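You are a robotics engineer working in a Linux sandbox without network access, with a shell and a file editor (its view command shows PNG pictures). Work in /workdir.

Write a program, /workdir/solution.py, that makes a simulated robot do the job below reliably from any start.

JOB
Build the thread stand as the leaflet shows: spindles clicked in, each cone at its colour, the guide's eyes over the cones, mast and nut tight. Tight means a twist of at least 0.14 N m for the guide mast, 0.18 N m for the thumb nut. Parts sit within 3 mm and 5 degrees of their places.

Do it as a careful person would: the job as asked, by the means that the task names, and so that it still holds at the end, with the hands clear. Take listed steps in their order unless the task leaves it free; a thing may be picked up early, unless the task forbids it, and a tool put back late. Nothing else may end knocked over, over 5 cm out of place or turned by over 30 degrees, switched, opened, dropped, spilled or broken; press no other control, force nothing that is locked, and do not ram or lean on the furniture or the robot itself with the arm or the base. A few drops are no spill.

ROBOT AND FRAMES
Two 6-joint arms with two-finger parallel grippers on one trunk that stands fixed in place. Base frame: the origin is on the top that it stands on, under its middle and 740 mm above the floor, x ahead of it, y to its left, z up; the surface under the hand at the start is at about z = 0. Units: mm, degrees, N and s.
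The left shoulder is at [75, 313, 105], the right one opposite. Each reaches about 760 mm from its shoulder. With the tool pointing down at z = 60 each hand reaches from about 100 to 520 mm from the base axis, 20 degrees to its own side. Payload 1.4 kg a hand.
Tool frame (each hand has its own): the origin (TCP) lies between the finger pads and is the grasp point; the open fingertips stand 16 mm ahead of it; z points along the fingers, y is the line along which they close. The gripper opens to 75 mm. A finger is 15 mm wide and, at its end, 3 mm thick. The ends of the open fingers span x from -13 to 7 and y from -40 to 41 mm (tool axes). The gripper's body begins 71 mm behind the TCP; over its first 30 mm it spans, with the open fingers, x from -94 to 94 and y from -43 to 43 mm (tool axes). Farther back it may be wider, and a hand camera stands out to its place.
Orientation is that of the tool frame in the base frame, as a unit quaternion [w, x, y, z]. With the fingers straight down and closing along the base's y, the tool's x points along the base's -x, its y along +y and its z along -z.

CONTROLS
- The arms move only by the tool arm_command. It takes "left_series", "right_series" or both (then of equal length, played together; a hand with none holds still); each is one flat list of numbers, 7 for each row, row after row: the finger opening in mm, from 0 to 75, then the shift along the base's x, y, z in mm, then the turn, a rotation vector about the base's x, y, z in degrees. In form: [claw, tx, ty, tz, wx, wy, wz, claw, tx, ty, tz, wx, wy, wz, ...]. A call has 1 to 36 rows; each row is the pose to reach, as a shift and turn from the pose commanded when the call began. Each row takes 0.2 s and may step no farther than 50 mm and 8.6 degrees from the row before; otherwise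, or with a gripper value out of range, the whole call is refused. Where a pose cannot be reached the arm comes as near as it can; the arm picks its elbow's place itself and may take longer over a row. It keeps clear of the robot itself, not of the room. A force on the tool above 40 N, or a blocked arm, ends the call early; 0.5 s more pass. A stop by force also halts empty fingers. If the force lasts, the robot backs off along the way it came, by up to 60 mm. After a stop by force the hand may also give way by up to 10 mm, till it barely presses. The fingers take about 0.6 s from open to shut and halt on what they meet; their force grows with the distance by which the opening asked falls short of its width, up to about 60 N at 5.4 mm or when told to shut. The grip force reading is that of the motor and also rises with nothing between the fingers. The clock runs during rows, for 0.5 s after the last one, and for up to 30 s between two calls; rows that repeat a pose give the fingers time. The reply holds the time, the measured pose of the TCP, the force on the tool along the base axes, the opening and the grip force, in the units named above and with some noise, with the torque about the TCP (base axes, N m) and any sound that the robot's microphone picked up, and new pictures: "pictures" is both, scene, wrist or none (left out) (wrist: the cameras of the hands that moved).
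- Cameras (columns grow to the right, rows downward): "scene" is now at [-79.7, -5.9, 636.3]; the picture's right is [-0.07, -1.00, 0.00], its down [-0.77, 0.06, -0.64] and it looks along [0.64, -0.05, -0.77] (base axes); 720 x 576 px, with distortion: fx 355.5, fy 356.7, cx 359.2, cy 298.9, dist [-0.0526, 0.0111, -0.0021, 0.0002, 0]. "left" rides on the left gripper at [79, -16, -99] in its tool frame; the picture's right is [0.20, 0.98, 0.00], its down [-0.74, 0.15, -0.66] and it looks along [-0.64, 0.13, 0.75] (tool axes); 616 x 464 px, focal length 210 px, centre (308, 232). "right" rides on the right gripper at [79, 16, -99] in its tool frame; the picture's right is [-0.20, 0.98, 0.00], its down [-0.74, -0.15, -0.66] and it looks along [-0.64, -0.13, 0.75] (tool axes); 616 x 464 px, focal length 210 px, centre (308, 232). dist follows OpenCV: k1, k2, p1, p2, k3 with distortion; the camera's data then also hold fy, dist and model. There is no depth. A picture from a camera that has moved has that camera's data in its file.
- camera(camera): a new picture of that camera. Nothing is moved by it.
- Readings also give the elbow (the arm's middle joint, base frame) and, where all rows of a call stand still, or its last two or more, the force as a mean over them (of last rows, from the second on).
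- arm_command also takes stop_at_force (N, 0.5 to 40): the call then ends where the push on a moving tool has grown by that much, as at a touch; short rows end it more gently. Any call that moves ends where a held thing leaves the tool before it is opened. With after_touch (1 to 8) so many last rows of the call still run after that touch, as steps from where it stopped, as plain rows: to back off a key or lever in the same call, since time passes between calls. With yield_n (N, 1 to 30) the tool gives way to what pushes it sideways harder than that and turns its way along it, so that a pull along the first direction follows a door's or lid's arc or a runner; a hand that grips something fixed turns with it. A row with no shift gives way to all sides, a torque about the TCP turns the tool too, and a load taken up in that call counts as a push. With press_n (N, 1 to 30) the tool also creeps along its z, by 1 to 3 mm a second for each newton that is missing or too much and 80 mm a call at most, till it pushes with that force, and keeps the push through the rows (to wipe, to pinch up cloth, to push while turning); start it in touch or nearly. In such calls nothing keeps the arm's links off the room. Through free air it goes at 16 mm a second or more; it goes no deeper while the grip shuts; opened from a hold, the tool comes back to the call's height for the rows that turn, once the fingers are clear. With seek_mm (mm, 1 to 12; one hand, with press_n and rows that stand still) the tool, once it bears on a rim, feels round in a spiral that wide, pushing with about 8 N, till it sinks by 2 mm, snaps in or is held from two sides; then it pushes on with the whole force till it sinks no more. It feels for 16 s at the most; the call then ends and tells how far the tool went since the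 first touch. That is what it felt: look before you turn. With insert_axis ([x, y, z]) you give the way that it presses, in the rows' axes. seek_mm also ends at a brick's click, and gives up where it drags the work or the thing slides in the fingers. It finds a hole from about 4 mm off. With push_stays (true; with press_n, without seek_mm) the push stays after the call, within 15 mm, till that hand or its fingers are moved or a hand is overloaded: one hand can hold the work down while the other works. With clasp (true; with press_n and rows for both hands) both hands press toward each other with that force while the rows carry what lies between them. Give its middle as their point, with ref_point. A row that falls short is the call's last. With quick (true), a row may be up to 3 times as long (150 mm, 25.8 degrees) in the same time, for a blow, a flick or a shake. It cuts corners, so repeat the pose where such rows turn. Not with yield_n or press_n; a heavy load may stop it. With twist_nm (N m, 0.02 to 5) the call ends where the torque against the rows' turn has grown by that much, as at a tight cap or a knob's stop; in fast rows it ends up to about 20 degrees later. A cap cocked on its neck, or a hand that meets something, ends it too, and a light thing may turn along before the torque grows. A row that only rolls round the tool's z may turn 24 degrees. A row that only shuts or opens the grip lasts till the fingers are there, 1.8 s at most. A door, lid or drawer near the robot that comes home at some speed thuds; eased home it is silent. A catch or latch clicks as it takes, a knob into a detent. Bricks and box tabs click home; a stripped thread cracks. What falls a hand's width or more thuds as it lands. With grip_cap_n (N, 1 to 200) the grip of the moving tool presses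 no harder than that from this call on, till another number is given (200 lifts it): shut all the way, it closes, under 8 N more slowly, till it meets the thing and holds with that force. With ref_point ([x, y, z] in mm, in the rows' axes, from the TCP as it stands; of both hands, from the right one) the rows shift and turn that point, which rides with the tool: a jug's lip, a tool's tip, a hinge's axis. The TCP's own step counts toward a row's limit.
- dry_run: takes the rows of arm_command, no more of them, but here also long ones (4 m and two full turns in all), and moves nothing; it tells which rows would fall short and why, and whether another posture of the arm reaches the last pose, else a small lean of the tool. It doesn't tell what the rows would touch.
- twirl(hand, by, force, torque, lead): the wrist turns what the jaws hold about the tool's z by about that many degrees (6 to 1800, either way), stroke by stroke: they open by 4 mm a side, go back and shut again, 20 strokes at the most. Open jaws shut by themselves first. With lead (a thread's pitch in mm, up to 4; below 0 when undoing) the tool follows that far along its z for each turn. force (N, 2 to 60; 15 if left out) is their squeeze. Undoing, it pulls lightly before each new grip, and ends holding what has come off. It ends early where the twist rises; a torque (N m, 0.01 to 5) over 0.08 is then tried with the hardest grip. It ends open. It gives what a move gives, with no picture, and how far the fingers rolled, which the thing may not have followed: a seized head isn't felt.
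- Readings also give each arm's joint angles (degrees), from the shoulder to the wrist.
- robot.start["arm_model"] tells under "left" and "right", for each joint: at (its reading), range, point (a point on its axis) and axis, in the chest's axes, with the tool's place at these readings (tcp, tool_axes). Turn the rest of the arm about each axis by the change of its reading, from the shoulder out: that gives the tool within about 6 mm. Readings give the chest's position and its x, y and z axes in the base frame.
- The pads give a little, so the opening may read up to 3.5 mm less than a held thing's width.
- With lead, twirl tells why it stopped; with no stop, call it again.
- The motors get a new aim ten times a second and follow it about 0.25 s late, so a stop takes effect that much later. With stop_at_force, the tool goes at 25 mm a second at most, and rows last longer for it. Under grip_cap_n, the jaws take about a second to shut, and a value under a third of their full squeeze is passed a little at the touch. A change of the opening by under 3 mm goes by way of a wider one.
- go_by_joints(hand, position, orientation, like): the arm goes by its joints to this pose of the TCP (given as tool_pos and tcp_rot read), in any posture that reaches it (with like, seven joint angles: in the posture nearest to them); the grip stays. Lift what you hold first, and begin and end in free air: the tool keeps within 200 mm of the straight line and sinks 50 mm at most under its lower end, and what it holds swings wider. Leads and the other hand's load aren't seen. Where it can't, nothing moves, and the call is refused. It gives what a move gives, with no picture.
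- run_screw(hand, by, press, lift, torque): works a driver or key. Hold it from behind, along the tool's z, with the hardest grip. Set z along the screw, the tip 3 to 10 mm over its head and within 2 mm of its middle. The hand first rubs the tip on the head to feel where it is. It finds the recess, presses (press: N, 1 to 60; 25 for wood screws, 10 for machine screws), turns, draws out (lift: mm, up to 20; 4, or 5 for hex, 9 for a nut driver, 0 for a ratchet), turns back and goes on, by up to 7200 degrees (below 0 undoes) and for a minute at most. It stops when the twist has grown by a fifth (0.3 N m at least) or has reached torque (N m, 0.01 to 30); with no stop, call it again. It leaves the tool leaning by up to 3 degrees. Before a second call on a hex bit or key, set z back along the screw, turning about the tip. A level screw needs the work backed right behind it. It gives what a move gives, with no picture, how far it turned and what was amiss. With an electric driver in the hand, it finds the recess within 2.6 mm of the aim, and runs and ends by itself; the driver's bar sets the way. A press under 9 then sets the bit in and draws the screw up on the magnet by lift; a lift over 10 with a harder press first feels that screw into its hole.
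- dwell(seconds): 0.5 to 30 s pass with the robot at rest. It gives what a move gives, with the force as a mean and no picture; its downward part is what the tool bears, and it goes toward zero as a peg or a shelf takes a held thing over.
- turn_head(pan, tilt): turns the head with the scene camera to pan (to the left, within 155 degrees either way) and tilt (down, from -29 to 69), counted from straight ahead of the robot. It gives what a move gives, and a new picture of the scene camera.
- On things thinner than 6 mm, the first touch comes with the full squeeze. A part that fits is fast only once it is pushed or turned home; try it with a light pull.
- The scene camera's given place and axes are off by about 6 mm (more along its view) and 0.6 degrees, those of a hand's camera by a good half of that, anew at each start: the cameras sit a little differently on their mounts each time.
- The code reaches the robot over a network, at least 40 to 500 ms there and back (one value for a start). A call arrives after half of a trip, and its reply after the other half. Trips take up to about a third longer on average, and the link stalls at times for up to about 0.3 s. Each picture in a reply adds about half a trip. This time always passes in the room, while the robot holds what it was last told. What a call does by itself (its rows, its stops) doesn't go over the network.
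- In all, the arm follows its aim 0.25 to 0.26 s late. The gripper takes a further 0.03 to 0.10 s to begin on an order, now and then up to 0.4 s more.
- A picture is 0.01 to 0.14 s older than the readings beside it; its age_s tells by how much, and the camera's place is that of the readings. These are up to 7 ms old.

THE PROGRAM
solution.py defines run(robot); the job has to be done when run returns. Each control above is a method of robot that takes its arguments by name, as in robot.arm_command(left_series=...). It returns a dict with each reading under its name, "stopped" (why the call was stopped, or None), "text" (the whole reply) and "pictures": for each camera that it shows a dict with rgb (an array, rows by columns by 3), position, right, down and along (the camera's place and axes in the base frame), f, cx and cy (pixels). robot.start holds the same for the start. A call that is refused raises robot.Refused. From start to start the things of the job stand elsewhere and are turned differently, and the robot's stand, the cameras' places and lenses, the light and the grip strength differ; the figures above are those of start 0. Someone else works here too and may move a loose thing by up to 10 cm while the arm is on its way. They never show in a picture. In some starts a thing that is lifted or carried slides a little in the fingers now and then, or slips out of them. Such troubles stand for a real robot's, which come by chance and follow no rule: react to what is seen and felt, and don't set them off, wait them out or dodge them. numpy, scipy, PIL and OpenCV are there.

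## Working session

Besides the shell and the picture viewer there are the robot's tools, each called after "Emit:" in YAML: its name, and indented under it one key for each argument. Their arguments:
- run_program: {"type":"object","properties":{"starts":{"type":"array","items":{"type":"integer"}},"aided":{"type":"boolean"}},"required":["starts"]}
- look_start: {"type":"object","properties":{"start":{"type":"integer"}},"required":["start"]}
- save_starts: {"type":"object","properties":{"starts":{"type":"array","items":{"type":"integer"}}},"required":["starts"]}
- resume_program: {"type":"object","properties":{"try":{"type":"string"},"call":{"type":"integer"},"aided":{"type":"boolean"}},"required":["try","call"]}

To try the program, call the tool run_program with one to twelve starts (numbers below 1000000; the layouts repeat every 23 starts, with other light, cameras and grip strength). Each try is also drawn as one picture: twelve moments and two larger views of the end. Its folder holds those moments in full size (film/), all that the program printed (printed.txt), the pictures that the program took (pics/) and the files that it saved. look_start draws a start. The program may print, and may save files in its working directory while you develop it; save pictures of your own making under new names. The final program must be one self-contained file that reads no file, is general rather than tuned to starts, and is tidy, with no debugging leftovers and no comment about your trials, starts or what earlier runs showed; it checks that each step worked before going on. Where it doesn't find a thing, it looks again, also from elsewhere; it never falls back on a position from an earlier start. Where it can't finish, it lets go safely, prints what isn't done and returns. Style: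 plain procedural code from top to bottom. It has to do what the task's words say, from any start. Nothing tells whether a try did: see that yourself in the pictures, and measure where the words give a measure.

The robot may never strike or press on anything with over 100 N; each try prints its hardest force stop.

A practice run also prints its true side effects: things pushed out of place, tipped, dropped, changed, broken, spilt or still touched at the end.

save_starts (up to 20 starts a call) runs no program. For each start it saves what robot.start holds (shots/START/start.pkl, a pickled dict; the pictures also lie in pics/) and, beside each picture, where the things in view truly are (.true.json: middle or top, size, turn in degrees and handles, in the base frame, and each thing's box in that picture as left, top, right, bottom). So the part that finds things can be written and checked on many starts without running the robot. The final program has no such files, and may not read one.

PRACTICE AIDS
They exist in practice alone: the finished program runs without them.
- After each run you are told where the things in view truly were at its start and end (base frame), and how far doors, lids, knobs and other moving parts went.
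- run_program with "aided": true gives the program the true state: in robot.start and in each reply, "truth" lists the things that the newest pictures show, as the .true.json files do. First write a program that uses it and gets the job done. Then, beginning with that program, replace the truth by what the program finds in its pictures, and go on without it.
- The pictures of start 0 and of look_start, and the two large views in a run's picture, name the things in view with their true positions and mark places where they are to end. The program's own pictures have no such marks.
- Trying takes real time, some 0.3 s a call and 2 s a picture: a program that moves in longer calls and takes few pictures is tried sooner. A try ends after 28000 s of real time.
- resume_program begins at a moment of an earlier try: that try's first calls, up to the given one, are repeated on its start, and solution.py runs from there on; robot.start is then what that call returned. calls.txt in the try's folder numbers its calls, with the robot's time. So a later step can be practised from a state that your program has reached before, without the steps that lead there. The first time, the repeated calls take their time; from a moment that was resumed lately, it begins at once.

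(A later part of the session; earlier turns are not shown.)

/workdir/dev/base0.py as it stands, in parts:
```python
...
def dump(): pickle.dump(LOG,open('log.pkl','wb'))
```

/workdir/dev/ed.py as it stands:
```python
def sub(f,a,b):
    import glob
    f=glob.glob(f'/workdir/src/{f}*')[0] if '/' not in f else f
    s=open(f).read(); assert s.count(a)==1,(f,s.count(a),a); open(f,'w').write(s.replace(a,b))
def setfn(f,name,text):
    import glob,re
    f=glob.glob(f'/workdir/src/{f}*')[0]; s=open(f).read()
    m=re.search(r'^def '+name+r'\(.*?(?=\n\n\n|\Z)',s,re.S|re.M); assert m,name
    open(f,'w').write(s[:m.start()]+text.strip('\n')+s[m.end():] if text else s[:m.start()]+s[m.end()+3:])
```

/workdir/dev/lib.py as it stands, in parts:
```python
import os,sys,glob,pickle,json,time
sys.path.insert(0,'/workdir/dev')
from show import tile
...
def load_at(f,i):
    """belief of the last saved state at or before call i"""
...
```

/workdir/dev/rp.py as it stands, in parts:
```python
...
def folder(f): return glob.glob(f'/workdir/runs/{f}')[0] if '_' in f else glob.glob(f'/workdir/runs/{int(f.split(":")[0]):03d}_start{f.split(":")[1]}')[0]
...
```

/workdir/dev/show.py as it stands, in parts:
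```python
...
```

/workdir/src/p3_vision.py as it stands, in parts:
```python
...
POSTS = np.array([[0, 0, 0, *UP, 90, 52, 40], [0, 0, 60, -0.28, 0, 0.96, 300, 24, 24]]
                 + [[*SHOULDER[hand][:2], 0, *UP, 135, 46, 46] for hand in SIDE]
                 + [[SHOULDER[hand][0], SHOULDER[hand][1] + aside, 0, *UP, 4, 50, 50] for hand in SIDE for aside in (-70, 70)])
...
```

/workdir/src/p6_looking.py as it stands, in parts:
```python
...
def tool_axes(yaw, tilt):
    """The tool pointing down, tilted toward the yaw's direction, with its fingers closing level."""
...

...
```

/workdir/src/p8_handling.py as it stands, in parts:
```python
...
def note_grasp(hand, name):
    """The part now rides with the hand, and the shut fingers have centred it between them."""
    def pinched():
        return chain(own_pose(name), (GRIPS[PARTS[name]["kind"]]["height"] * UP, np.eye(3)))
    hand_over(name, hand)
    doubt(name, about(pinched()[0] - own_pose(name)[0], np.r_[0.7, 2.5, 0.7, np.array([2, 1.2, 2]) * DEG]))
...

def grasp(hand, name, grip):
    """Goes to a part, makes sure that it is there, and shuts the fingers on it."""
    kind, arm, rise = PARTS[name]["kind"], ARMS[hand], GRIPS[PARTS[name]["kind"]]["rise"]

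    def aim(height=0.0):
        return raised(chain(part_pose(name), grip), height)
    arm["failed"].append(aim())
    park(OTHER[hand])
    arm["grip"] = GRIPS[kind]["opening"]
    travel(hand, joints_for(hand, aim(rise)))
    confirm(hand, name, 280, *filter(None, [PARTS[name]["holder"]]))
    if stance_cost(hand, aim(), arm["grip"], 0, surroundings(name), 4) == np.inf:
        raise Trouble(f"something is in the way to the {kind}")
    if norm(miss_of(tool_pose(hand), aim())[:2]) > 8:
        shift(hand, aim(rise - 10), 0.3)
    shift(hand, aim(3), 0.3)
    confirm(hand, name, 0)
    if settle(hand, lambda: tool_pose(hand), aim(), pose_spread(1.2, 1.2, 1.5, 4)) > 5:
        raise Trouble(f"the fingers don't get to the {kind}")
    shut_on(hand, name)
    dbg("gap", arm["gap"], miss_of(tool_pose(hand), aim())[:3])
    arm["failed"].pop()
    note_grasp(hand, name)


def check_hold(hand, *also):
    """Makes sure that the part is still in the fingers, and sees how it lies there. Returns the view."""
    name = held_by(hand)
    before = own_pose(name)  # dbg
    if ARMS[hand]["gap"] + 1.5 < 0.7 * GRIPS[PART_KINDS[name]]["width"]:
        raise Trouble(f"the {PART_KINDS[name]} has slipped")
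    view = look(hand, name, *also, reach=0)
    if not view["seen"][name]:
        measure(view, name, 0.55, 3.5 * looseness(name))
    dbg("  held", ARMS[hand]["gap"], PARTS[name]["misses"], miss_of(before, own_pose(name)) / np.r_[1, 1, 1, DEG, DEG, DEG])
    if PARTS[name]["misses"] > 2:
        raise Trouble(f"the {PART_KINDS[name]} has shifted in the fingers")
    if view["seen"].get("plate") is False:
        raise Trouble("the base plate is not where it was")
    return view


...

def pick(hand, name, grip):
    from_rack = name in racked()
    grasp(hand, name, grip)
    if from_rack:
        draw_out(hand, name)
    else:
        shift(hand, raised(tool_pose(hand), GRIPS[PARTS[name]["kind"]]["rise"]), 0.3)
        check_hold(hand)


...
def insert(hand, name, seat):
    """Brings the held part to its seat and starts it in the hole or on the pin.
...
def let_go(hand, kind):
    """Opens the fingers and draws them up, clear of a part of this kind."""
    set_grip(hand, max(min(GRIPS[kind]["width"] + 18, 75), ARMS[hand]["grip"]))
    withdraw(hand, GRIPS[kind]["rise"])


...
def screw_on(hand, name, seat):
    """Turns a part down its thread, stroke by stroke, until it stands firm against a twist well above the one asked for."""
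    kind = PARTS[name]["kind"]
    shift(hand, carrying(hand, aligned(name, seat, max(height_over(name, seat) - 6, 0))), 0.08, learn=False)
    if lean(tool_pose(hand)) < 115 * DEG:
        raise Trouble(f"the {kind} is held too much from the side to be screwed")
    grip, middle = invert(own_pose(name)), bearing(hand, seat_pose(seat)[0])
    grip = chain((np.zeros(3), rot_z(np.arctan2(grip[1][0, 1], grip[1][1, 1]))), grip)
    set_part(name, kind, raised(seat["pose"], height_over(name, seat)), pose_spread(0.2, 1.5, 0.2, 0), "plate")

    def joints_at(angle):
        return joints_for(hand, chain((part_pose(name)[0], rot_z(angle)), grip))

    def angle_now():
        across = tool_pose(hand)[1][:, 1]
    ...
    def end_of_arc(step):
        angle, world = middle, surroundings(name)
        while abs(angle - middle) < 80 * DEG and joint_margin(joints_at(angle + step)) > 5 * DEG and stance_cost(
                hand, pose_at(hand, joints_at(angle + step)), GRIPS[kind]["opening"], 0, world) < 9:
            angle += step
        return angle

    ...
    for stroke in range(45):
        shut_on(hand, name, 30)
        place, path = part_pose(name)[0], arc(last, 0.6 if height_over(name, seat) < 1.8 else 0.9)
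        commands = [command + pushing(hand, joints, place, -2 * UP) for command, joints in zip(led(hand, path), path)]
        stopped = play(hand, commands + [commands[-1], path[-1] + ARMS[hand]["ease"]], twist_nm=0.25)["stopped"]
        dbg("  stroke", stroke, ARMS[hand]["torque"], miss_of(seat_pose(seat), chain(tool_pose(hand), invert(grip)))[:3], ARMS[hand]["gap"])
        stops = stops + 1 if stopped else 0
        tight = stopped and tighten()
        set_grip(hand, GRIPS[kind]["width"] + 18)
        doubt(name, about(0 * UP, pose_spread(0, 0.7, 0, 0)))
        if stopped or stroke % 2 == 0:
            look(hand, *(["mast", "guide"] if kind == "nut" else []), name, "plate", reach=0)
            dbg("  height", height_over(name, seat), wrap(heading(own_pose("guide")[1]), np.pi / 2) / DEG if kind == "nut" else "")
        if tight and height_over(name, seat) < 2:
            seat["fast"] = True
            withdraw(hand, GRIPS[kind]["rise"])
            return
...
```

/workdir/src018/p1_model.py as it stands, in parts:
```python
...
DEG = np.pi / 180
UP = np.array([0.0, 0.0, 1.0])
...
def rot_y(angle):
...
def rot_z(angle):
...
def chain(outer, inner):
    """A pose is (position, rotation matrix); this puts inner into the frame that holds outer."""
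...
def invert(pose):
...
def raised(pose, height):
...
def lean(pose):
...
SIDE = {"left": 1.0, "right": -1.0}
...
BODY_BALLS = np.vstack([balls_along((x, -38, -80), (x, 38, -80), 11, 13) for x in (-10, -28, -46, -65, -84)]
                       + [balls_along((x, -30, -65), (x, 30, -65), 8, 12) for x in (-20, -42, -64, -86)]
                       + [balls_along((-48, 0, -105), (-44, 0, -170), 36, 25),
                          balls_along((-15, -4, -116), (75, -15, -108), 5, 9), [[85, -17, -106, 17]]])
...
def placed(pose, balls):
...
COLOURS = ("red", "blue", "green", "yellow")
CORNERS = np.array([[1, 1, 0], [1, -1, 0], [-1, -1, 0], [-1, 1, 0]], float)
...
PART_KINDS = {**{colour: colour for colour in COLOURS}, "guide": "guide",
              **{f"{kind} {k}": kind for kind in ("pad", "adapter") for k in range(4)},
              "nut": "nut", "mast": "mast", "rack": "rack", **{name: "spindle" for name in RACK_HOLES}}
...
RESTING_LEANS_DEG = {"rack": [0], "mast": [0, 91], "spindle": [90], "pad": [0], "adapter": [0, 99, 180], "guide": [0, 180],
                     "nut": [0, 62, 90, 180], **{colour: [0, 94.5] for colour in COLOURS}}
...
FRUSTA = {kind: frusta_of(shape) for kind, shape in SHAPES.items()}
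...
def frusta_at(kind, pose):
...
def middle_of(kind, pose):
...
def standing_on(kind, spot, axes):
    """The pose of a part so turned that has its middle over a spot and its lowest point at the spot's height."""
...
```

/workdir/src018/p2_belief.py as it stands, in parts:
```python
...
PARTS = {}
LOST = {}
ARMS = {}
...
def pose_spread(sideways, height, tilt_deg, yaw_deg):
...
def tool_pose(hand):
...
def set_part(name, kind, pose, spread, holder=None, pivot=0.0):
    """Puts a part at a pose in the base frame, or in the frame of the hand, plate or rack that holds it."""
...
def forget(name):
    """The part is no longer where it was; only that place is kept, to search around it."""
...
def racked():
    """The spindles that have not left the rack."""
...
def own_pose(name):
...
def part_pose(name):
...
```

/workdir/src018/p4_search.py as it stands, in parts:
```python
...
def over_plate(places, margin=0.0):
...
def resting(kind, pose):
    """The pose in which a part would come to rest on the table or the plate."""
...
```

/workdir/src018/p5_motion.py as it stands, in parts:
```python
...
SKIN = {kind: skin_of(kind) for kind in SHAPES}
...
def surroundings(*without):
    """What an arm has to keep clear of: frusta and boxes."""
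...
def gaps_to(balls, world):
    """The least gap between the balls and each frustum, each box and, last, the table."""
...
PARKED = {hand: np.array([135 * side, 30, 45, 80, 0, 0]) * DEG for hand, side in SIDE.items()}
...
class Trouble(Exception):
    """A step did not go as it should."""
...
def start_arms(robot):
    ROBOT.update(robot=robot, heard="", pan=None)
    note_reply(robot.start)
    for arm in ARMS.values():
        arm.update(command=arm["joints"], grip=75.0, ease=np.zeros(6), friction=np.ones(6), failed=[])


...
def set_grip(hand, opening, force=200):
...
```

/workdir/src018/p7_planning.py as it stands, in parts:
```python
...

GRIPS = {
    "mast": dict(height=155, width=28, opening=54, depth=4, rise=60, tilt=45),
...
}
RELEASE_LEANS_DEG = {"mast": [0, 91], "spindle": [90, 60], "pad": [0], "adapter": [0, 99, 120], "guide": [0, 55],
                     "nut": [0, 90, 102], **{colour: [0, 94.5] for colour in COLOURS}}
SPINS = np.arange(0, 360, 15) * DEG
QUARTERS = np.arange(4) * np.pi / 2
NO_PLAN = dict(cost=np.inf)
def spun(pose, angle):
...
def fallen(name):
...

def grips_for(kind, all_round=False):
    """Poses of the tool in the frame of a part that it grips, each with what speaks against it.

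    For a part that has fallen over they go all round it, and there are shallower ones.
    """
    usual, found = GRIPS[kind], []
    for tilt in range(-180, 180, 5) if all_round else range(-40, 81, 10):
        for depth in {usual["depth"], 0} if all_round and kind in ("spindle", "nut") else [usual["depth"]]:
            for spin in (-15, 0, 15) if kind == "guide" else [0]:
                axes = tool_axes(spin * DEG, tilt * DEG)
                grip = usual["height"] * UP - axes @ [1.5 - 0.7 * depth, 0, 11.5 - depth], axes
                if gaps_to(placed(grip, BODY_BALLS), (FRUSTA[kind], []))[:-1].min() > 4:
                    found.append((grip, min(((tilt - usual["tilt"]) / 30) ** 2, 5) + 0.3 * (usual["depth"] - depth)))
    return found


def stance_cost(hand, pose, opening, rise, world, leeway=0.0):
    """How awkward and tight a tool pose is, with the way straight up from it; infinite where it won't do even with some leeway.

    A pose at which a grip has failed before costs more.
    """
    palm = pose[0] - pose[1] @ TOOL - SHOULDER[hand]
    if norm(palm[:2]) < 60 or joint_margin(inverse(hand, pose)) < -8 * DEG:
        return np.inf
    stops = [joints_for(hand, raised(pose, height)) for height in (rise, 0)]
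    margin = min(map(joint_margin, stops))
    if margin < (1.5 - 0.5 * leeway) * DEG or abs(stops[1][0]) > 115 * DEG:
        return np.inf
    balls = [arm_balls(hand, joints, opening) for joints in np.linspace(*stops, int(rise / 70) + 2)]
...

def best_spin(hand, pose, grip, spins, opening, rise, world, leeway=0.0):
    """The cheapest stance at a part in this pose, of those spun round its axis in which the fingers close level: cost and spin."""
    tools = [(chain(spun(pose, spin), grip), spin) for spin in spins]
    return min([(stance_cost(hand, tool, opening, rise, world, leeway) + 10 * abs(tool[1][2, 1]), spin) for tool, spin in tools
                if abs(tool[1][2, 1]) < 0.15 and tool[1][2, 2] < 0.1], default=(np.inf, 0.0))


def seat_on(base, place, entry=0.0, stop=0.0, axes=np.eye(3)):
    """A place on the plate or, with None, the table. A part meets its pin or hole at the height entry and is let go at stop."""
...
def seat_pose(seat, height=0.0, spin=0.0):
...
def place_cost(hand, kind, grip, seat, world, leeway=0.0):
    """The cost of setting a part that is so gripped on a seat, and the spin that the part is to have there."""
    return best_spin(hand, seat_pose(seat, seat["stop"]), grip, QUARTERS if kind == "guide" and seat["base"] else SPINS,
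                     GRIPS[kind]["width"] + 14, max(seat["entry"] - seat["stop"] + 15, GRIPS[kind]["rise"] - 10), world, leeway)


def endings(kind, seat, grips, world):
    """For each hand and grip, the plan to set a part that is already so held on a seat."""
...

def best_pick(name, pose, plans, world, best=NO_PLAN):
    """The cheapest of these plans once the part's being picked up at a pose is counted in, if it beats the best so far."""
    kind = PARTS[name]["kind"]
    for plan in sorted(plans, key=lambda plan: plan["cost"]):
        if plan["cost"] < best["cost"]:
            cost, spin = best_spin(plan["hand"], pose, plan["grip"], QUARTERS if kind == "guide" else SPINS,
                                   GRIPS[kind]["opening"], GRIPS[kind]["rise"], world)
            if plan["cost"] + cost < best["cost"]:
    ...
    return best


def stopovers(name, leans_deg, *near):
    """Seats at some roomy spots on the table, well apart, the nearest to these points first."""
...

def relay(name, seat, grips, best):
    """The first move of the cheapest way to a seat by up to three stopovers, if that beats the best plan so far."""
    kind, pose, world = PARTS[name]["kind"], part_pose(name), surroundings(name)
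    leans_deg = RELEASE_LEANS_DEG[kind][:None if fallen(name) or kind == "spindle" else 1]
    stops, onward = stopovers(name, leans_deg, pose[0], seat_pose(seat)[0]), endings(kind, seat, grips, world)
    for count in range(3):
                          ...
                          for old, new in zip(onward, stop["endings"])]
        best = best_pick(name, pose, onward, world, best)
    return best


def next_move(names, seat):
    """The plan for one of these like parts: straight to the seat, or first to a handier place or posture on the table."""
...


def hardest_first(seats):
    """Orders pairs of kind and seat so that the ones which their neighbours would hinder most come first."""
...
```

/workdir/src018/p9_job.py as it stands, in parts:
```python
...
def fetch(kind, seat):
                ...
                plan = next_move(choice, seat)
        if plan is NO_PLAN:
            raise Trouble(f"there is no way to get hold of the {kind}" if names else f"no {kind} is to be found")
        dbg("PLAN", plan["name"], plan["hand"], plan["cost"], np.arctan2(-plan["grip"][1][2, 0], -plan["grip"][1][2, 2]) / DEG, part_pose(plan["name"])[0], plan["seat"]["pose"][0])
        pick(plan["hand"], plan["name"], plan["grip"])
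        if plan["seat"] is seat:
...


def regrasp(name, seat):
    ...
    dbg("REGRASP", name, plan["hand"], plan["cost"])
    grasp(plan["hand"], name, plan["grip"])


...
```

View /workdir/v/a.jpg

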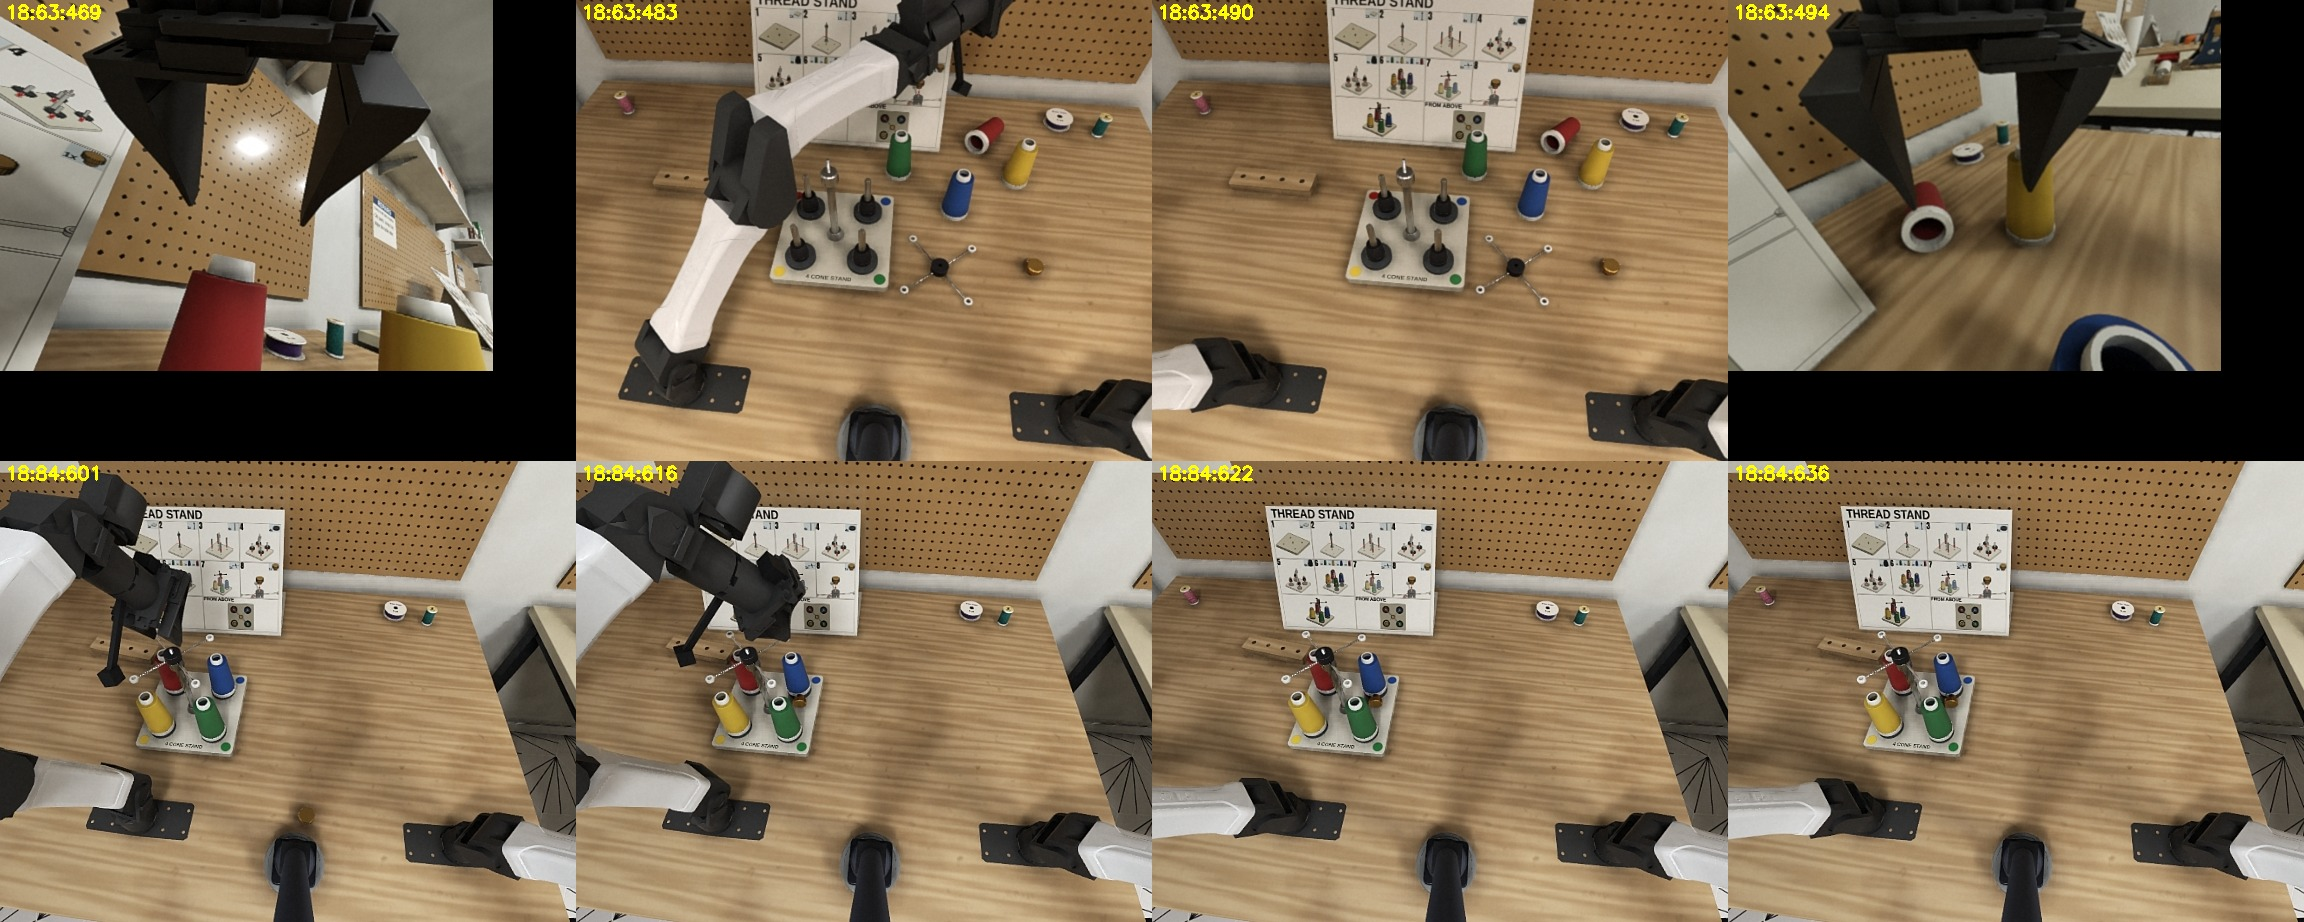

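```bash
cd /workdir/dev; cat > /tmp/e5.py <<'EOF'
import sys; sys.path.insert(0,'/workdir/dev')
from ed import *
s=open('/workdir/src/p7_planning.py').read()
a=s.index('GRIPS = {'); b=s.index('RELEASE_LEANS_DEG')
s=s[:a]+'''# For each kind: the (height, width) at which the fingers can hold it, the usual one first; how deep they reach
# past its axis; how far they rise with it; and the tool's handiest tilt in degrees.
GRIPS = {
    "mast": dict(holds=[(155, 28), (110, 14), (60, 14)], depth=4, rise=60, tilt=45),
    "spindle": dict(holds=[(84, 12), (55, 12), (26, 12)], depth=6, rise=50, tilt=25),
    "pad": dict(holds=[(8, 56)], depth=0, rise=35, tilt=30),
    "adapter": dict(holds=[(9, 35), (25, 30)], depth=0, rise=50, tilt=30),
    "guide": dict(holds=[(10, 31.5)], depth=1, rise=35, tilt=35),
    "nut": dict(holds=[(18, 30)], depth=2, rise=40, tilt=45),
    **{colour: dict(holds=[(80, 44), (45, 49)], depth=4, rise=55, tilt=35) for colour in COLOURS},
}
'''+s[b:]
open('/workdir/src/p7_planning.py','w').write(s)
setfn('p7','grips_for','''
def grips_for(kind, all_round=False):
    """Poses of the tool in the frame of a part that it grips, each with what speaks against it.

    For a part that has fallen over they go all round it, at all its holds, and there are shallower ones.
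    """
    usual, found = GRIPS[kind], []
    for rank, (height, _) in enumerate(usual["holds"] if all_round else usual["holds"][:1]):
        for tilt in range(-180, 180, 10 if rank else 5) if all_round else range(-40, 81, 10):
            for depth in {usual["depth"], 0} if all_round and kind in ("spindle", "nut") else [usual["depth"]]:
                for spin in (-15, 0, 15) if kind == "guide" else [0]:
                    axes = tool_axes(spin * DEG, tilt * DEG)
                    grip = height * UP - axes @ [1.5 - 0.7 * depth, 0, 11.5 - depth], axes
                    against = min(((tilt - usual["tilt"]) / 30) ** 2, 5) + 0.3 * (usual["depth"] - depth) + 15 * rank
                    if gaps_to(placed(grip, BODY_BALLS), (FRUSTA[kind], []))[:-1].min() > 4:
                        found.append((grip, against))
    return found


def hold_of(kind, grip):
    """The height and width of a part where a grip holds it."""
    height = (grip[0] + 9 * grip[1][:, 2])[2]
    return min(GRIPS[kind]["holds"], key=lambda hold: abs(hold[0] - height))


def opening_for(kind, grip, spare):
    return min(hold_of(kind, grip)[1] + spare, 75)
''')
setfn('p7','best_spin','''
def best_spin(hand, pose, grip, spins, opening, rise, world, leeway=0.0, slant=0.15):
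    """The cheapest stance at a part in this pose, of those spun round its axis in which the fingers close about level: cost and spin."""
    tools = [(chain(spun(pose, spin), grip), spin) for spin in spins]
    return min([(stance_cost(hand, tool, opening, rise, world, leeway) + 10 * abs(tool[1][2, 1]), spin) for tool, spin in tools
                if abs(tool[1][2, 1]) < slant and tool[1][2, 2] < 0.1], default=(np.inf, 0.0))
''')
sub('p7','GRIPS[kind]["width"] + 14, max(','opening_for(kind, grip, 14), max(')
setfn('p7','best_pick','''
def best_pick(name, pose, plans, world, best=NO_PLAN, cramped=False):
    """The cheapest of these plans once the part's being picked up at a pose is counted in, if it beats the best so far.

    Where it may be cramped, the fingers may also open less and close aslant.
    """
    kind = PARTS[name]["kind"]
    for spare, against in ((22, 0), (10, 5))[:1 + cramped]:
        for plan in sorted(plans, key=lambda plan: plan["cost"]):
            if plan["cost"] + against < best["cost"]:
                opening = opening_for(kind, plan["grip"], spare)
                cost, spin = best_spin(plan["hand"], pose, plan["grip"], QUARTERS if kind == "guide" else SPINS,
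                                       opening, GRIPS[kind]["rise"], world, slant=0.6 if cramped else 0.15)
                if plan["cost"] + cost + against < best["cost"]:
                    best = dict(plan, name=name, cost=plan["cost"] + cost + against, opening=opening,
                                grip=chain((np.zeros(3), rot_z(spin)), plan["grip"]))
    return best
''')
sub('p7','def relay(name, seat, grips, best):','def relay(name, seat, grips, world, best):')
sub('p7','''    kind, pose, world = PARTS[name]["kind"], part_pose(name), surroundings(name)
    leans_deg''','''    kind, pose = PARTS[name]["kind"], part_pose(name)
    leans_deg''')
sub('p7','best = best_pick(name, pose, onward, world, best)','best = best_pick(name, pose, onward, world, best, name in LOST)')
setfn('p7','next_move','''
def next_move(names, seat, *ignored):
    """The plan for one of these like parts: straight to the seat, or first to a handier place or posture on the table."""
    kind, best = PARTS[names[0]]["kind"], NO_PLAN
    grips = grips_for(kind, any(map(fallen, names)))
    plans = endings(kind, seat, grips, surroundings(*names[:len(names) == 1], *ignored))
    for name in names:
        best = best_pick(name, part_pose(name), plans, surroundings(name, *ignored), best, name in LOST)
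    for count, name in enumerate(names):
        if best["cost"] > 9 + 6 * count:
            best = relay(name, seat, grips_for(kind, fallen(name) or kind == "spindle"), surroundings(name, *ignored), best)
    return best


def clearing_move(name, seat):
    """The plan to move aside a loose part that keeps the hands from this one."""
    loose = [other for other, part in PARTS.items() if part["kind"] in GRIPS and not part["holder"] and other != name]
    wish = next_move([name], seat, *loose)

    def hindrance(other, pose):
        return stance_cost(wish["hand"], chain(part_pose(name), wish["grip"]), wish["opening"], 50,
                           (np.vstack([frusta_at(PARTS[other]["kind"], pose), POSTS]), []))
    if loose and wish is not NO_PLAN:
        other = max(loose, key=lambda other: hindrance(other, part_pose(other)))
        for stop in sorted(stopovers(other, RESTING_LEANS_DEG[PARTS[other]["kind"]][:1], part_pose(other)[0]),
                           key=lambda stop: np.round(hindrance(other, stop["pose"]), 1)):
            plan = next_move([other], stop)
            if plan is not NO_PLAN:
                return plan
    return NO_PLAN
''')
# handling
setfn('p8','shut_on','''
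def grip_on(hand, name):
    return chain(invert(part_pose(name)), tool_pose(hand))


def shut_on(hand, name, force=200):
    set_grip(hand, 0, force)
    ARMS[hand]["width"] = ARMS[hand]["gap"] + 1.5
    if abs(ARMS[hand]["width"] - hold_of(PART_KINDS[name], grip_on(hand, name))[1]) > 5:
        if PARTS[name]["holder"] != "plate":
            forget(name)
        raise Trouble(f"the fingers missed the {PART_KINDS[name]}")
''')
sub('p8','''    def pinched():
        return chain(own_pose(name), (GRIPS[PARTS[name]["kind"]]["height"] * UP, np.eye(3)))
''','''    height = hold_of(PART_KINDS[name], grip_on(hand, name))[0]

    def pinched():
        return chain(own_pose(name), (height * UP, np.eye(3)))
''')
sub('p8','''def grasp(hand, name, grip):
    """Goes to a part, makes sure that it is there, and shuts the fingers on it."""
    kind, arm,''','''def grasp(plan):
    """Goes to a part, makes sure that it is there, and shuts the fingers on it."""
    hand, name = plan["hand"], plan["name"]
    kind, arm,''')
sub('p8','return raised(chain(part_pose(name), grip), height)','return raised(chain(part_pose(name), plan["grip"]), height)')
sub('p8','arm["grip"] = GRIPS[kind]["opening"]','arm["grip"] = plan["opening"]')
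sub('p8','if ARMS[hand]["gap"] + 1.5 < 0.7 * GRIPS[PART_KINDS[name]]["width"]:','if ARMS[hand]["gap"] + 1.5 < 0.7 * ARMS[hand]["width"]:')
sub('p8','''def pick(hand, name, grip):
    from_rack = name in racked()
    grasp(hand, name, grip)
''','''def pick(plan):
    hand, name = plan["hand"], plan["name"]
    from_rack = name in racked()
    grasp(plan)
''')
sub('p8','set_grip(hand, max(min(GRIPS[kind]["width"] + 18, 75), ARMS[hand]["grip"]))','set_grip(hand, max(min(ARMS[hand]["width"] + 18, 75), ARMS[hand]["grip"]))')
sub('p8','''    if lean(tool_pose(hand)) < 115 * DEG:
        raise Trouble(f"the {kind} is held too much from the side to be screwed")
''','''    head = GRIPS[kind]["holds"][0]
    if lean(tool_pose(hand)) < 115 * DEG or hold_of(kind, grip_on(hand, name)) != head:
        raise Trouble(f"the {kind} needs another grip to be screwed")
''')
sub('p8','GRIPS[kind]["opening"], 0, world) < 9','head[1] + 24, 0, world) < 9')
sub('p8','set_grip(hand, GRIPS[kind]["width"] + 18)','set_grip(hand, head[1] + 18)')
sub('p5','grip=75.0, ease','grip=75.0, width=0.0, ease')
sub('p9','pick(plan["hand"], plan["name"], plan["grip"])','pick(plan)')
sub('p9','grasp(plan["hand"], name, plan["grip"])','grasp(plan)')
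sub('p9','''        if plan is NO_PLAN:
            raise Trouble(f"there is no way to get hold of the {kind}" if''','''        if names and plan is NO_PLAN:
            plan = clearing_move(names[0], seat)
        if plan is NO_PLAN:
            raise Trouble(f"there is no way to get hold of the {kind}" if''')
EOF
python3 /tmp/e5.py; grep -n '"width"\]\|"opening"\]\|"height"\]' ../src/*.py | cut -c1-170
cat > t7.py <<'EOF'
"""offline planning: t7.py RUN:START [fall]"""
exec(open('lib.py').read())
I=np.eye(3)
def load(f):
    import rp
    load_at(f,min(int(x.split('_')[-1][:-4]) for x in glob.glob(rp.folder(f)+'/state_*.pkl')))
    for h in SIDE: ARMS[h].update(joints=PARKED[h],grip=75,failed=[])
def tl(p): return f"{p['name'][:3]} {p['hand'][0].upper()}{np.arctan2(-p['grip'][1][2,0],-p['grip'][1][2,2])/DEG:.0f}h{hold_of(PARTS[p['name']]['kind'],p['grip'])[0]}o{p['opening']}r{np.arcsin(chain(part_pose(p['name']),p['grip'])[1][2,1])/DEG:.0f}/{p['cost']:.0f}" if 'grip' in p else 'NONE'
if __name__=='__main__':
  for i in sys.argv[1:]:
    load(i)
    steps=[[('mast',seat_on('plate',[0,0,0],13))]]+[[(k or COLOURS[c],seat_on('plate',56*CORNERS[c]+z*UP,d,s)) for c in range(4)] for k,z,d,s in (('spindle',-11,11,0),('pad',0,95,32),('adapter',10,85,22),(None,10,85,0))]+[[('guide',seat_on('plate',[0,0,165],26))],[('nut',seat_on('plate',[0,0,181],10))]]
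    t0=time.time()
    for si,step in enumerate(steps):
      rng=np.random.default_rng([int(os.environ.get('SEED',0)),int(i.split(':')[1]),si])
      victim=rng.integers(len(step))
      for j,(k,seat) in enumerate(hardest_first(step)):
        names=[n for n in PARTS if PARTS[n]['kind']==k and PARTS[n]['holder']!='plate']; t=time.time()
        if not names: set_part(next(n for n in PART_KINDS if PART_KINDS[n]==k and n not in PARTS),k,seat['pose'],pose_spread(1,1,1,1),'plate'); continue
        s=k[:2]+':'; p={}
        fall=os.environ.get('FALL') and j==victim and k[:2] in os.environ.get('K',k)
        if fall:
            names=names[:1]; n=names[0]; a=rng.choice([x for x in RESTING_LEANS_DEG[k] if x]) if k not in('pad','guide') else 0; p0=part_pose(n)[0]
            for _ in range(200):
                u=rng.random()**.6; sp=(p0*u+(1-u)*seat_pose(seat)[0]+rng.normal(0,45,3))*[1,1,0]; y=rng.uniform(0,360); P=standing_on(k,sp+17*over_plate(sp)*UP,rot_z(y*DEG)@rot_y(a*DEG))
                if gaps_to(placed(P,SKIN[k]),surroundings(n))[:-1].min()>-1 and gaps_to(np.vstack([placed(part_pose(o),SKIN[PARTS[o]['kind']]) for o in PARTS if o!=n]),(frusta_at(k,P),[]))[:-1].min()>-1: break
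            forget(n); set_part(n,k,P,pose_spread(1,1,1,1)); s+=f"fell{a}@{sp[:2].round()}{'P'*int(over_plate(sp))}y{y:.0f} "
        for _ in range(6 if fall or not os.environ.get('FALL') else 0):
            p=next_move(names,seat)
            if p is NO_PLAN: p=clearing_move(names[0],seat)
            s+=tl(p)
            if 'grip' not in p or p['seat'] is seat: break
            kk=PARTS[p['name']]['kind']; s+=f">{middle_of(kk,p['seat']['pose'])[:2]}l{lean(p['seat']['pose'])/DEG:.0f} "; set_part(p['name'],kk,resting(kk,p['seat']['pose']),pose_spread(1,1,1,1))
        if p is NO_PLAN: pickle.dump(({x:globals()[x] for x in ("BELIEF","PARTS","ARMS","LOST","BOXES")},names[0],seat),open(f'/tmp/none_{i[3:]}_{k}.pkl','wb'))
        if p and (os.environ.get('ALL') or 'NONE' in s or '>' in s or 'fell' in s or p['cost']>6): print(i,s+f" ({time.time()-t:.0f}s)",flush=True)
        set_part(p.get('name',names[0]),k,seat['pose'],pose_spread(1,1,1,1),'plate')
EOF
export OMP_NUM_THREADS=1 OPENBLAS_NUM_THREADS=1; rm -f /tmp/none_*; (FALL=1 timeout 550 python3 t7.py 18:47 18:48 18:53 18:54 18:59 18:63 > /tmp/a1 & FALL=1 timeout 550 python3 t7.py 18:73 18:74 18:79 18:83 18:84 18:85 > /tmp/a2; wait; cat /tmp/a1 /tmp/a2| tr -s ' ' | sort -k2,2 | grep -v "pa:fell.*/[0-9] \|gu:fell.*/[0-9] ")
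```

```text
../src/p7_planning.py:184:        return stance_cost(wish["hand"], chain(part_pose(name), wish["grip"]), wish["opening"], 50,
../src/p8_handling.py:58:    ARMS[hand]["width"] = ARMS[hand]["gap"] + 1.5
../src/p8_handling.py:59:    if abs(ARMS[hand]["width"] - hold_of(PART_KINDS[name], grip_on(hand, name))[1]) > 5:
../src/p8_handling.py:89:    arm["grip"] = plan["opening"]
../src/p8_handling.py:110:    if ARMS[hand]["gap"] + 1.5 < 0.7 * ARMS[hand]["width"]:
../src/p8_handling.py:249:    set_grip(hand, max(min(ARMS[hand]["width"] + 18, 75), ARMS[hand]["grip"]))
18:59 ad:fell180@[154. 353.]Py246 NONE (17s)
18:48 ad:fell180@[280. 234.]y297 ada L160h9o57r-0/20>[ 370. -100.]l120 ada R-55h9o57r0/9 (21s)
18:85 ad:fell180@[291. 144.]y251 ada L-135h9o57r-0/11>[210. 140.]l99 ada L60h9o57r0/4 (13s)
18:74 ad:fell180@[303. 326.]y66 ada L-130h9o57r0/12>[310. 380.]l99 ada L60h9o57r0/4 (14s)
18:83 ad:fell180@[447. 55.]Py251 ada L-150h9o57r-0/53>[310. 240.]l120 ada L-110h9o57r0/36>[290. 340.]l99 ada L70h25o52r0/30 (39s)
18:47 ad:fell180@[458. 279.]y169 ada L-130h9o57r0/12>[390. 360.]l99 ada L60h9o57r0/4 (14s)
18:53 ad:fell180@[560. 256.]y203 ada L-130h9o57r-0/11>[310. 240.]l99 ada L65h9o57r0/4 (15s)
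18:84 ad:fell180@[621. 609.]y193 ada L-135h9o57r0/23>[250. 480.]l120 ada L60h9o57r0/9 (18s)
18:73 ad:fell99@[245. 508.]y83 ada L90h9o57r0/13>[250. 500.]l99 ada L60h9o57r0/7 (11s)
18:63 ad:fell99@[299. 569.]y59 ada L105h9o57r0/10>[290. 400.]l99 ada L60h9o57r0/4 (12s)
18:54 ad:fell99@[307. 265.]y230 ada L60h9o57r0/5 (1s)
18:79 ad:fell99@[392. 116.]y41 ada R125h9o57r0/9>[230. 160.]l99 ada L60h9o57r0/4 (15s)
18:79 bl:fell94.5@[ 453. -346.]y173 blu R-60h80o66r0/8 (1s)
18:85 bl:fell94.5@[ 447. -310.]y196 blu R-50h80o66r0/8 (1s)
18:53 gr:fell94.5@[ 483. -245.]y299 gre R70h80o66r15/6 (1s)
18:54 gr:fell94.5@[ 445. -176.]y3 gre R105h80o66r0/9>[ 230. -440.]l94 gre R60h80o66r0/2 (13s)
18:84 gr:fell94.5@[393. 97.]y351 gre L120h80o66r0/7>[ 310. -120.]l94 gre R60h80o66r0/2 (9s)
18:47 ma:fell91@[ 278. -254.]y22 mas R130h155o50r0/8>[ 230. -440.]l91 mas R80h155o50r0/2 (5s)
18:48 ma:fell91@[ 195. -364.]y191 mas R-70h110o36r15/27 (2s)
18:54 ma:fell91@[ 302. -449.]y170 mas R-70h155o50r0/7 (1s)
18:63 ma:fell91@[ 345. -264.]y320 mas R85h155o50r0/2 (1s)
18:74 ma:fell91@[ 314. -165.]y25 mas R90h155o50r0/3 (1s)
18:79 ma:fell91@[ 337. -120.]Py141 mas R60h155o50r0/1 (1s)
18:83 ma:fell91@[ 288. -115.]y196 mas L75h155o50r0/3 (1s)
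18:85 ma:fell91@[ 235. -315.]y229 mas R85h155o50r-15/7 (1s)
18:84 ma:fell91@[156. -2.]y244 mas L85h155o50r0/4 (1s)
18:59 ma:fell91@[206. 283.]Py226 mas R-60h110o36r15/14>[ 270. -440.]l0 mas R60h155o50r0/1 (6s)
18:73 ma:fell91@[267. -66.]y259 mas L90h155o50r15/10 (6s)
18:53 ma:fell91@[378. -76.]Py175 mas R55h155o50r0/4 (1s)
18:63 nu:fell180@[ 307. -177.]y152 nut R-140h18o52r0/11>[ 210. -100.]l102 nut R65h18o52r0/1 (18s)
18:74 nu:fell180@[ 304. -208.]y214 nut R-140h18o52r-0/12>[ 330. -280.]l102 nut R65h18o52r0/2 (21s)
18:53 nu:fell62@[ 229. -252.]y76 nut R70h18o52r0/1 (1s)
18:54 nu:fell62@[ 186. -250.]y101 nut R60h18o52r0/1 (1s)
18:47 nu:fell90@[ 272. -252.]y351 nut R70h18o52r0/2 (1s)
18:79 nu:fell90@[ 314. -298.]y211 nut R-45h18o52r0/9 (1s)
18:83 nu:fell90@[ 376. -163.]y86 nut R90h18o52r0/4 (1s)
18:85 nu:fell90@[ 346. -183.]y259 nut R60h18o52r0/2 (1s)
18:84 nu:fell90@[107. -74.]y84 nut R75h18o52r15/5 (1s)
18:59 nu:fell90@[207. 284.]Py24 NONE (44s)
18:48 nu:fell90@[372. 4.]Py139 nut R-105h18o52r30/17>[ 230. -100.]l90 nut L60h18o52r0/2 (20s)
18:73 nu:fell90@[390. 115.]y109 nut R125h18o52r0/8>[370. 0.]l90 nut L60h18o52r0/2 (18s)
18:47 re:fell94.5@[ 369. -139.]y249 red R-80h80o66r0/9>[ 350. -160.]l94 red L70h80o66r0/4 (10s)
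18:48 re:fell94.5@[ 463. -131.]y172 red L-55h80o66r0/7 (1s)
18:63 re:fell94.5@[ 564. -198.]y310 red R140h45o71r0/20>[ 330. -400.]l94 red R70h80o66r0/7>[150. 40.]l0 red L50h80o66r0/1 (14s)
18:74 re:fell94.5@[ 410. -169.]y273 red R65h80o66r0/7>[330. 280.]l0 red L50h80o66r0/1 (10s)
18:83 re:fell94.5@[ 377. -207.]y151 red L-55h80o66r0/7 (1s)
18:73 re:fell94.5@[432. 40.]y98 red L-50h45o71r0/15>[150. 540.]l0 red L20h80o66r0/2 (9s)
18:59 re:fell94.5@[469. 181.]y310 red L125h80o66r15/15>[130. 540.]l94 red L60h80o66r0/6 (8s)
18:85 sp:fell90@[257. 26.]Py176 spi R55h84o34r0/3 (2s)
18:63 sp:fell90@[271. 30.]Py84 spi L-70h84o34r0/14 (12s)
18:48 sp:fell90@[279. 380.]y345 spi L70h84o34r0/9 (2s)
18:54 sp:fell90@[290. -23.]Py161 spi R60h84o34r0/5 (3s)
18:59 sp:fell90@[315. 526.]y130 spi L70h84o34r0/7 (2s)
18:73 sp:fell90@[384. 567.]y256 spi L-60h84o34r0/10 (7s)
18:79 sp:fell90@[392. 71.]y18 spi L110h84o34r0/13>[150. 60.]l90 spi L75h84o34r0/7 (19s)
18:74 sp:fell90@[398. 339.]y100 spi L80h84o34r0/15 (16s)
18:53 sp:fell90@[415. 14.]Py20 spi R110h84o34r0/17>[ 150. -100.]l90 spi R70h84o34r0/8 (17s)
18:84 sp:fell90@[425. 523.]y56 spi L110h55o34r0/16>[270. 440.]l90 spi L70h84o34r0/7 (17s)
18:83 sp:fell90@[427. 155.]Py45 spi L75h84o34r-15/16 (10s)
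18:47 sp:fell90@[477. 160.]y122 spi L-55h84o34r0/9 (5s)
```

```bash
cd /workdir; ls; ls src dev; wc -l src/*; cat dev/build.sh; cat dev/head.py; cat dev/wrap.py
```

```text
__pycache__
dev
pics
runs
shots
solution.py
src
src017
src018
start0
v
dev:
OUT0.pkl
V0.pkl
an.py
an2.py
base0.py
build.sh
cal0.py
cal1.py
cal2.py
col.py
crop.py
e1.py
e2.py
e3.py
e_dry.py
ed.py
f1.py
f2.py
fg.py
fr.py
g1.py
head.py
held.py
hs.py
hs2.py
hs3.py
hs_18_47.pkl
hs_18_53.pkl
hs_18_73.pkl
hs_18_79.pkl
hs_18_83.pkl
hs_18_85.pkl
ins.py
kp.py
lay.pkl
lg.sh
lib.py
ls_pics.py
nu.py
resid.py
resid.sh
resid2.py
rp.py
show.py
smoke.py
sn.py
snap_17_47.pkl
snap_17_48.pkl
snap_17_49.pkl
snap_17_52.pkl
snap_17_54.pkl
snap_17_55.pkl
snap_17_58.pkl
snap_17_59.pkl
snap_17_63.pkl
snap_17_65.pkl
snaps.py
t1.py
t10.py
t11.py
t2.py
t3.py
t4.py
t5.py
t6.py
t7.py
t8.py
t9.py
tm.py
wrap.py
x1.py
x2.py
x3.py
x4.py

src:
p1_model.py
p2_belief.py
p3_vision.py
p4_search.py
p5_motion.py
p6_looking.py
p7_planning.py
p8_handling.py
p9_job.py
   249 src/p1_model.py
   202 src/p2_belief.py
   388 src/p3_vision.py
   213 src/p4_search.py
   296 src/p5_motion.py
   149 src/p6_looking.py
   205 src/p7_planning.py
   403 src/p8_handling.py
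   168 src/p9_job.py
  2273 total
#!/bin/bash
# build.sh [extra files...] : development build with the logging wrapper
cd /workdir; cat dev/head.py src/p*.py "$@" dev/wrap.py > solution.py; python3 -m py_compile solution.py && wc -l solution.py
import os as _os; _os.environ["OMP_NUM_THREADS"]=_os.environ["OPENBLAS_NUM_THREADS"]="1"


# ---- development wrapper (not part of the final program)
import pickle as _pickle, time as _time, os as _os, traceback as _tb, sys as _sys
np.set_printoptions(suppress=True, linewidth=170, precision=2)
cv2.setNumThreads(1)
_LOG = []
_NOTES = []
def dbg(*a):
    line = f"[{len(_LOG) - 1}] " + " ".join(f"{x:.2f}" if isinstance(x, float) else str(x) for x in a)
    _NOTES.append(line)
    if _os.environ.get("ECHO"): print(line)
    elif not _os.environ.get("REPLAY"): open("dbg.txt", "a").write(line + "\n")
_STATE = ("BELIEF", "PARTS", "ARMS", "WOOD", "LOST", "EMPTY_SPOTS", "BOXES")
_CAP = 5400
_T0 = _time.time()
def keep_state(tag=""):
    dbg("STATE", tag)
    if not _os.environ.get("REPLAY"):
        _pickle.dump({k: globals()[k] for k in _STATE if k in globals()}, open(f"state_{len(_LOG) - 1}.pkl", "wb"))
        _pickle.dump(_LOG, open("log.pkl", "wb"))
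def load_state(blob):
    for k, v in _pickle.loads(blob).items():
        globals()[k].clear()
        (globals()[k].extend if isinstance(v, list) else globals()[k].update)(v)
def _lite(r):
    r = dict(r)
    r["pictures"] = {c: {k: v for k, v in p.items() if k != "rgb"} for c, p in (r.get("pictures") or {}).items()}
    return r
class _Logged:
    def __init__(self, robot):
        self.robot, self.start, self.Refused = robot, robot.start, robot.Refused
        _LOG.append(dict(name="start", args={}, r=_lite(robot.start)))
    def __getattr__(self, name):
        def call(**k):
            t = _time.time()
            if t - _T0 > _CAP and not _os.environ.get("REPLAY"): raise RuntimeError("dev time cap")
            f, who = _sys._getframe(1), []
            while f and f.f_code.co_name != "run": who.append(f.f_code.co_name); f = f.f_back
            e = dict(name=name, args=k, who=who[::-1], cpu=_time.process_time(), cmd={h: a.get("command") for h, a in ARMS.items()}, band={h: np.copy(a.get("band")) for h, a in ARMS.items()})
            try: r = getattr(self.robot, name)(**k)
            except self.Refused as x:
                _LOG.append(dict(e, r=None, refused=str(x))); dbg("REFUSED", name, str(x)[:200]); raise
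            _LOG.append(dict(e, r=_lite(r), dt=_time.time() - t))
            if r.get("stopped"): dbg("STOPPED", r["stopped"])
            for line in r["text"].split("\n"):
                if not line.startswith(("clock", "left_", "right_", "chest", "head pan", "left joints", "right joints", "stop")) and name != "camera" and line.strip(): dbg("TEXT", line[:200])
            return r
        return call
_run = run
def run(robot):
    t = _time.time()
    try: _run(_Logged(robot))
    except Exception:
        dbg(_tb.format_exc()); print(_tb.format_exc()[-600:])
    finally:
        keep_state("end"); print("calls", len(_LOG), "cpu", round(_time.process_time()), "real", round(_time.time() - t))
def resume(robot, path):
    load_state(open(path, "rb").read()); ROBOT["robot"] = robot; note_reply(robot.start)
```

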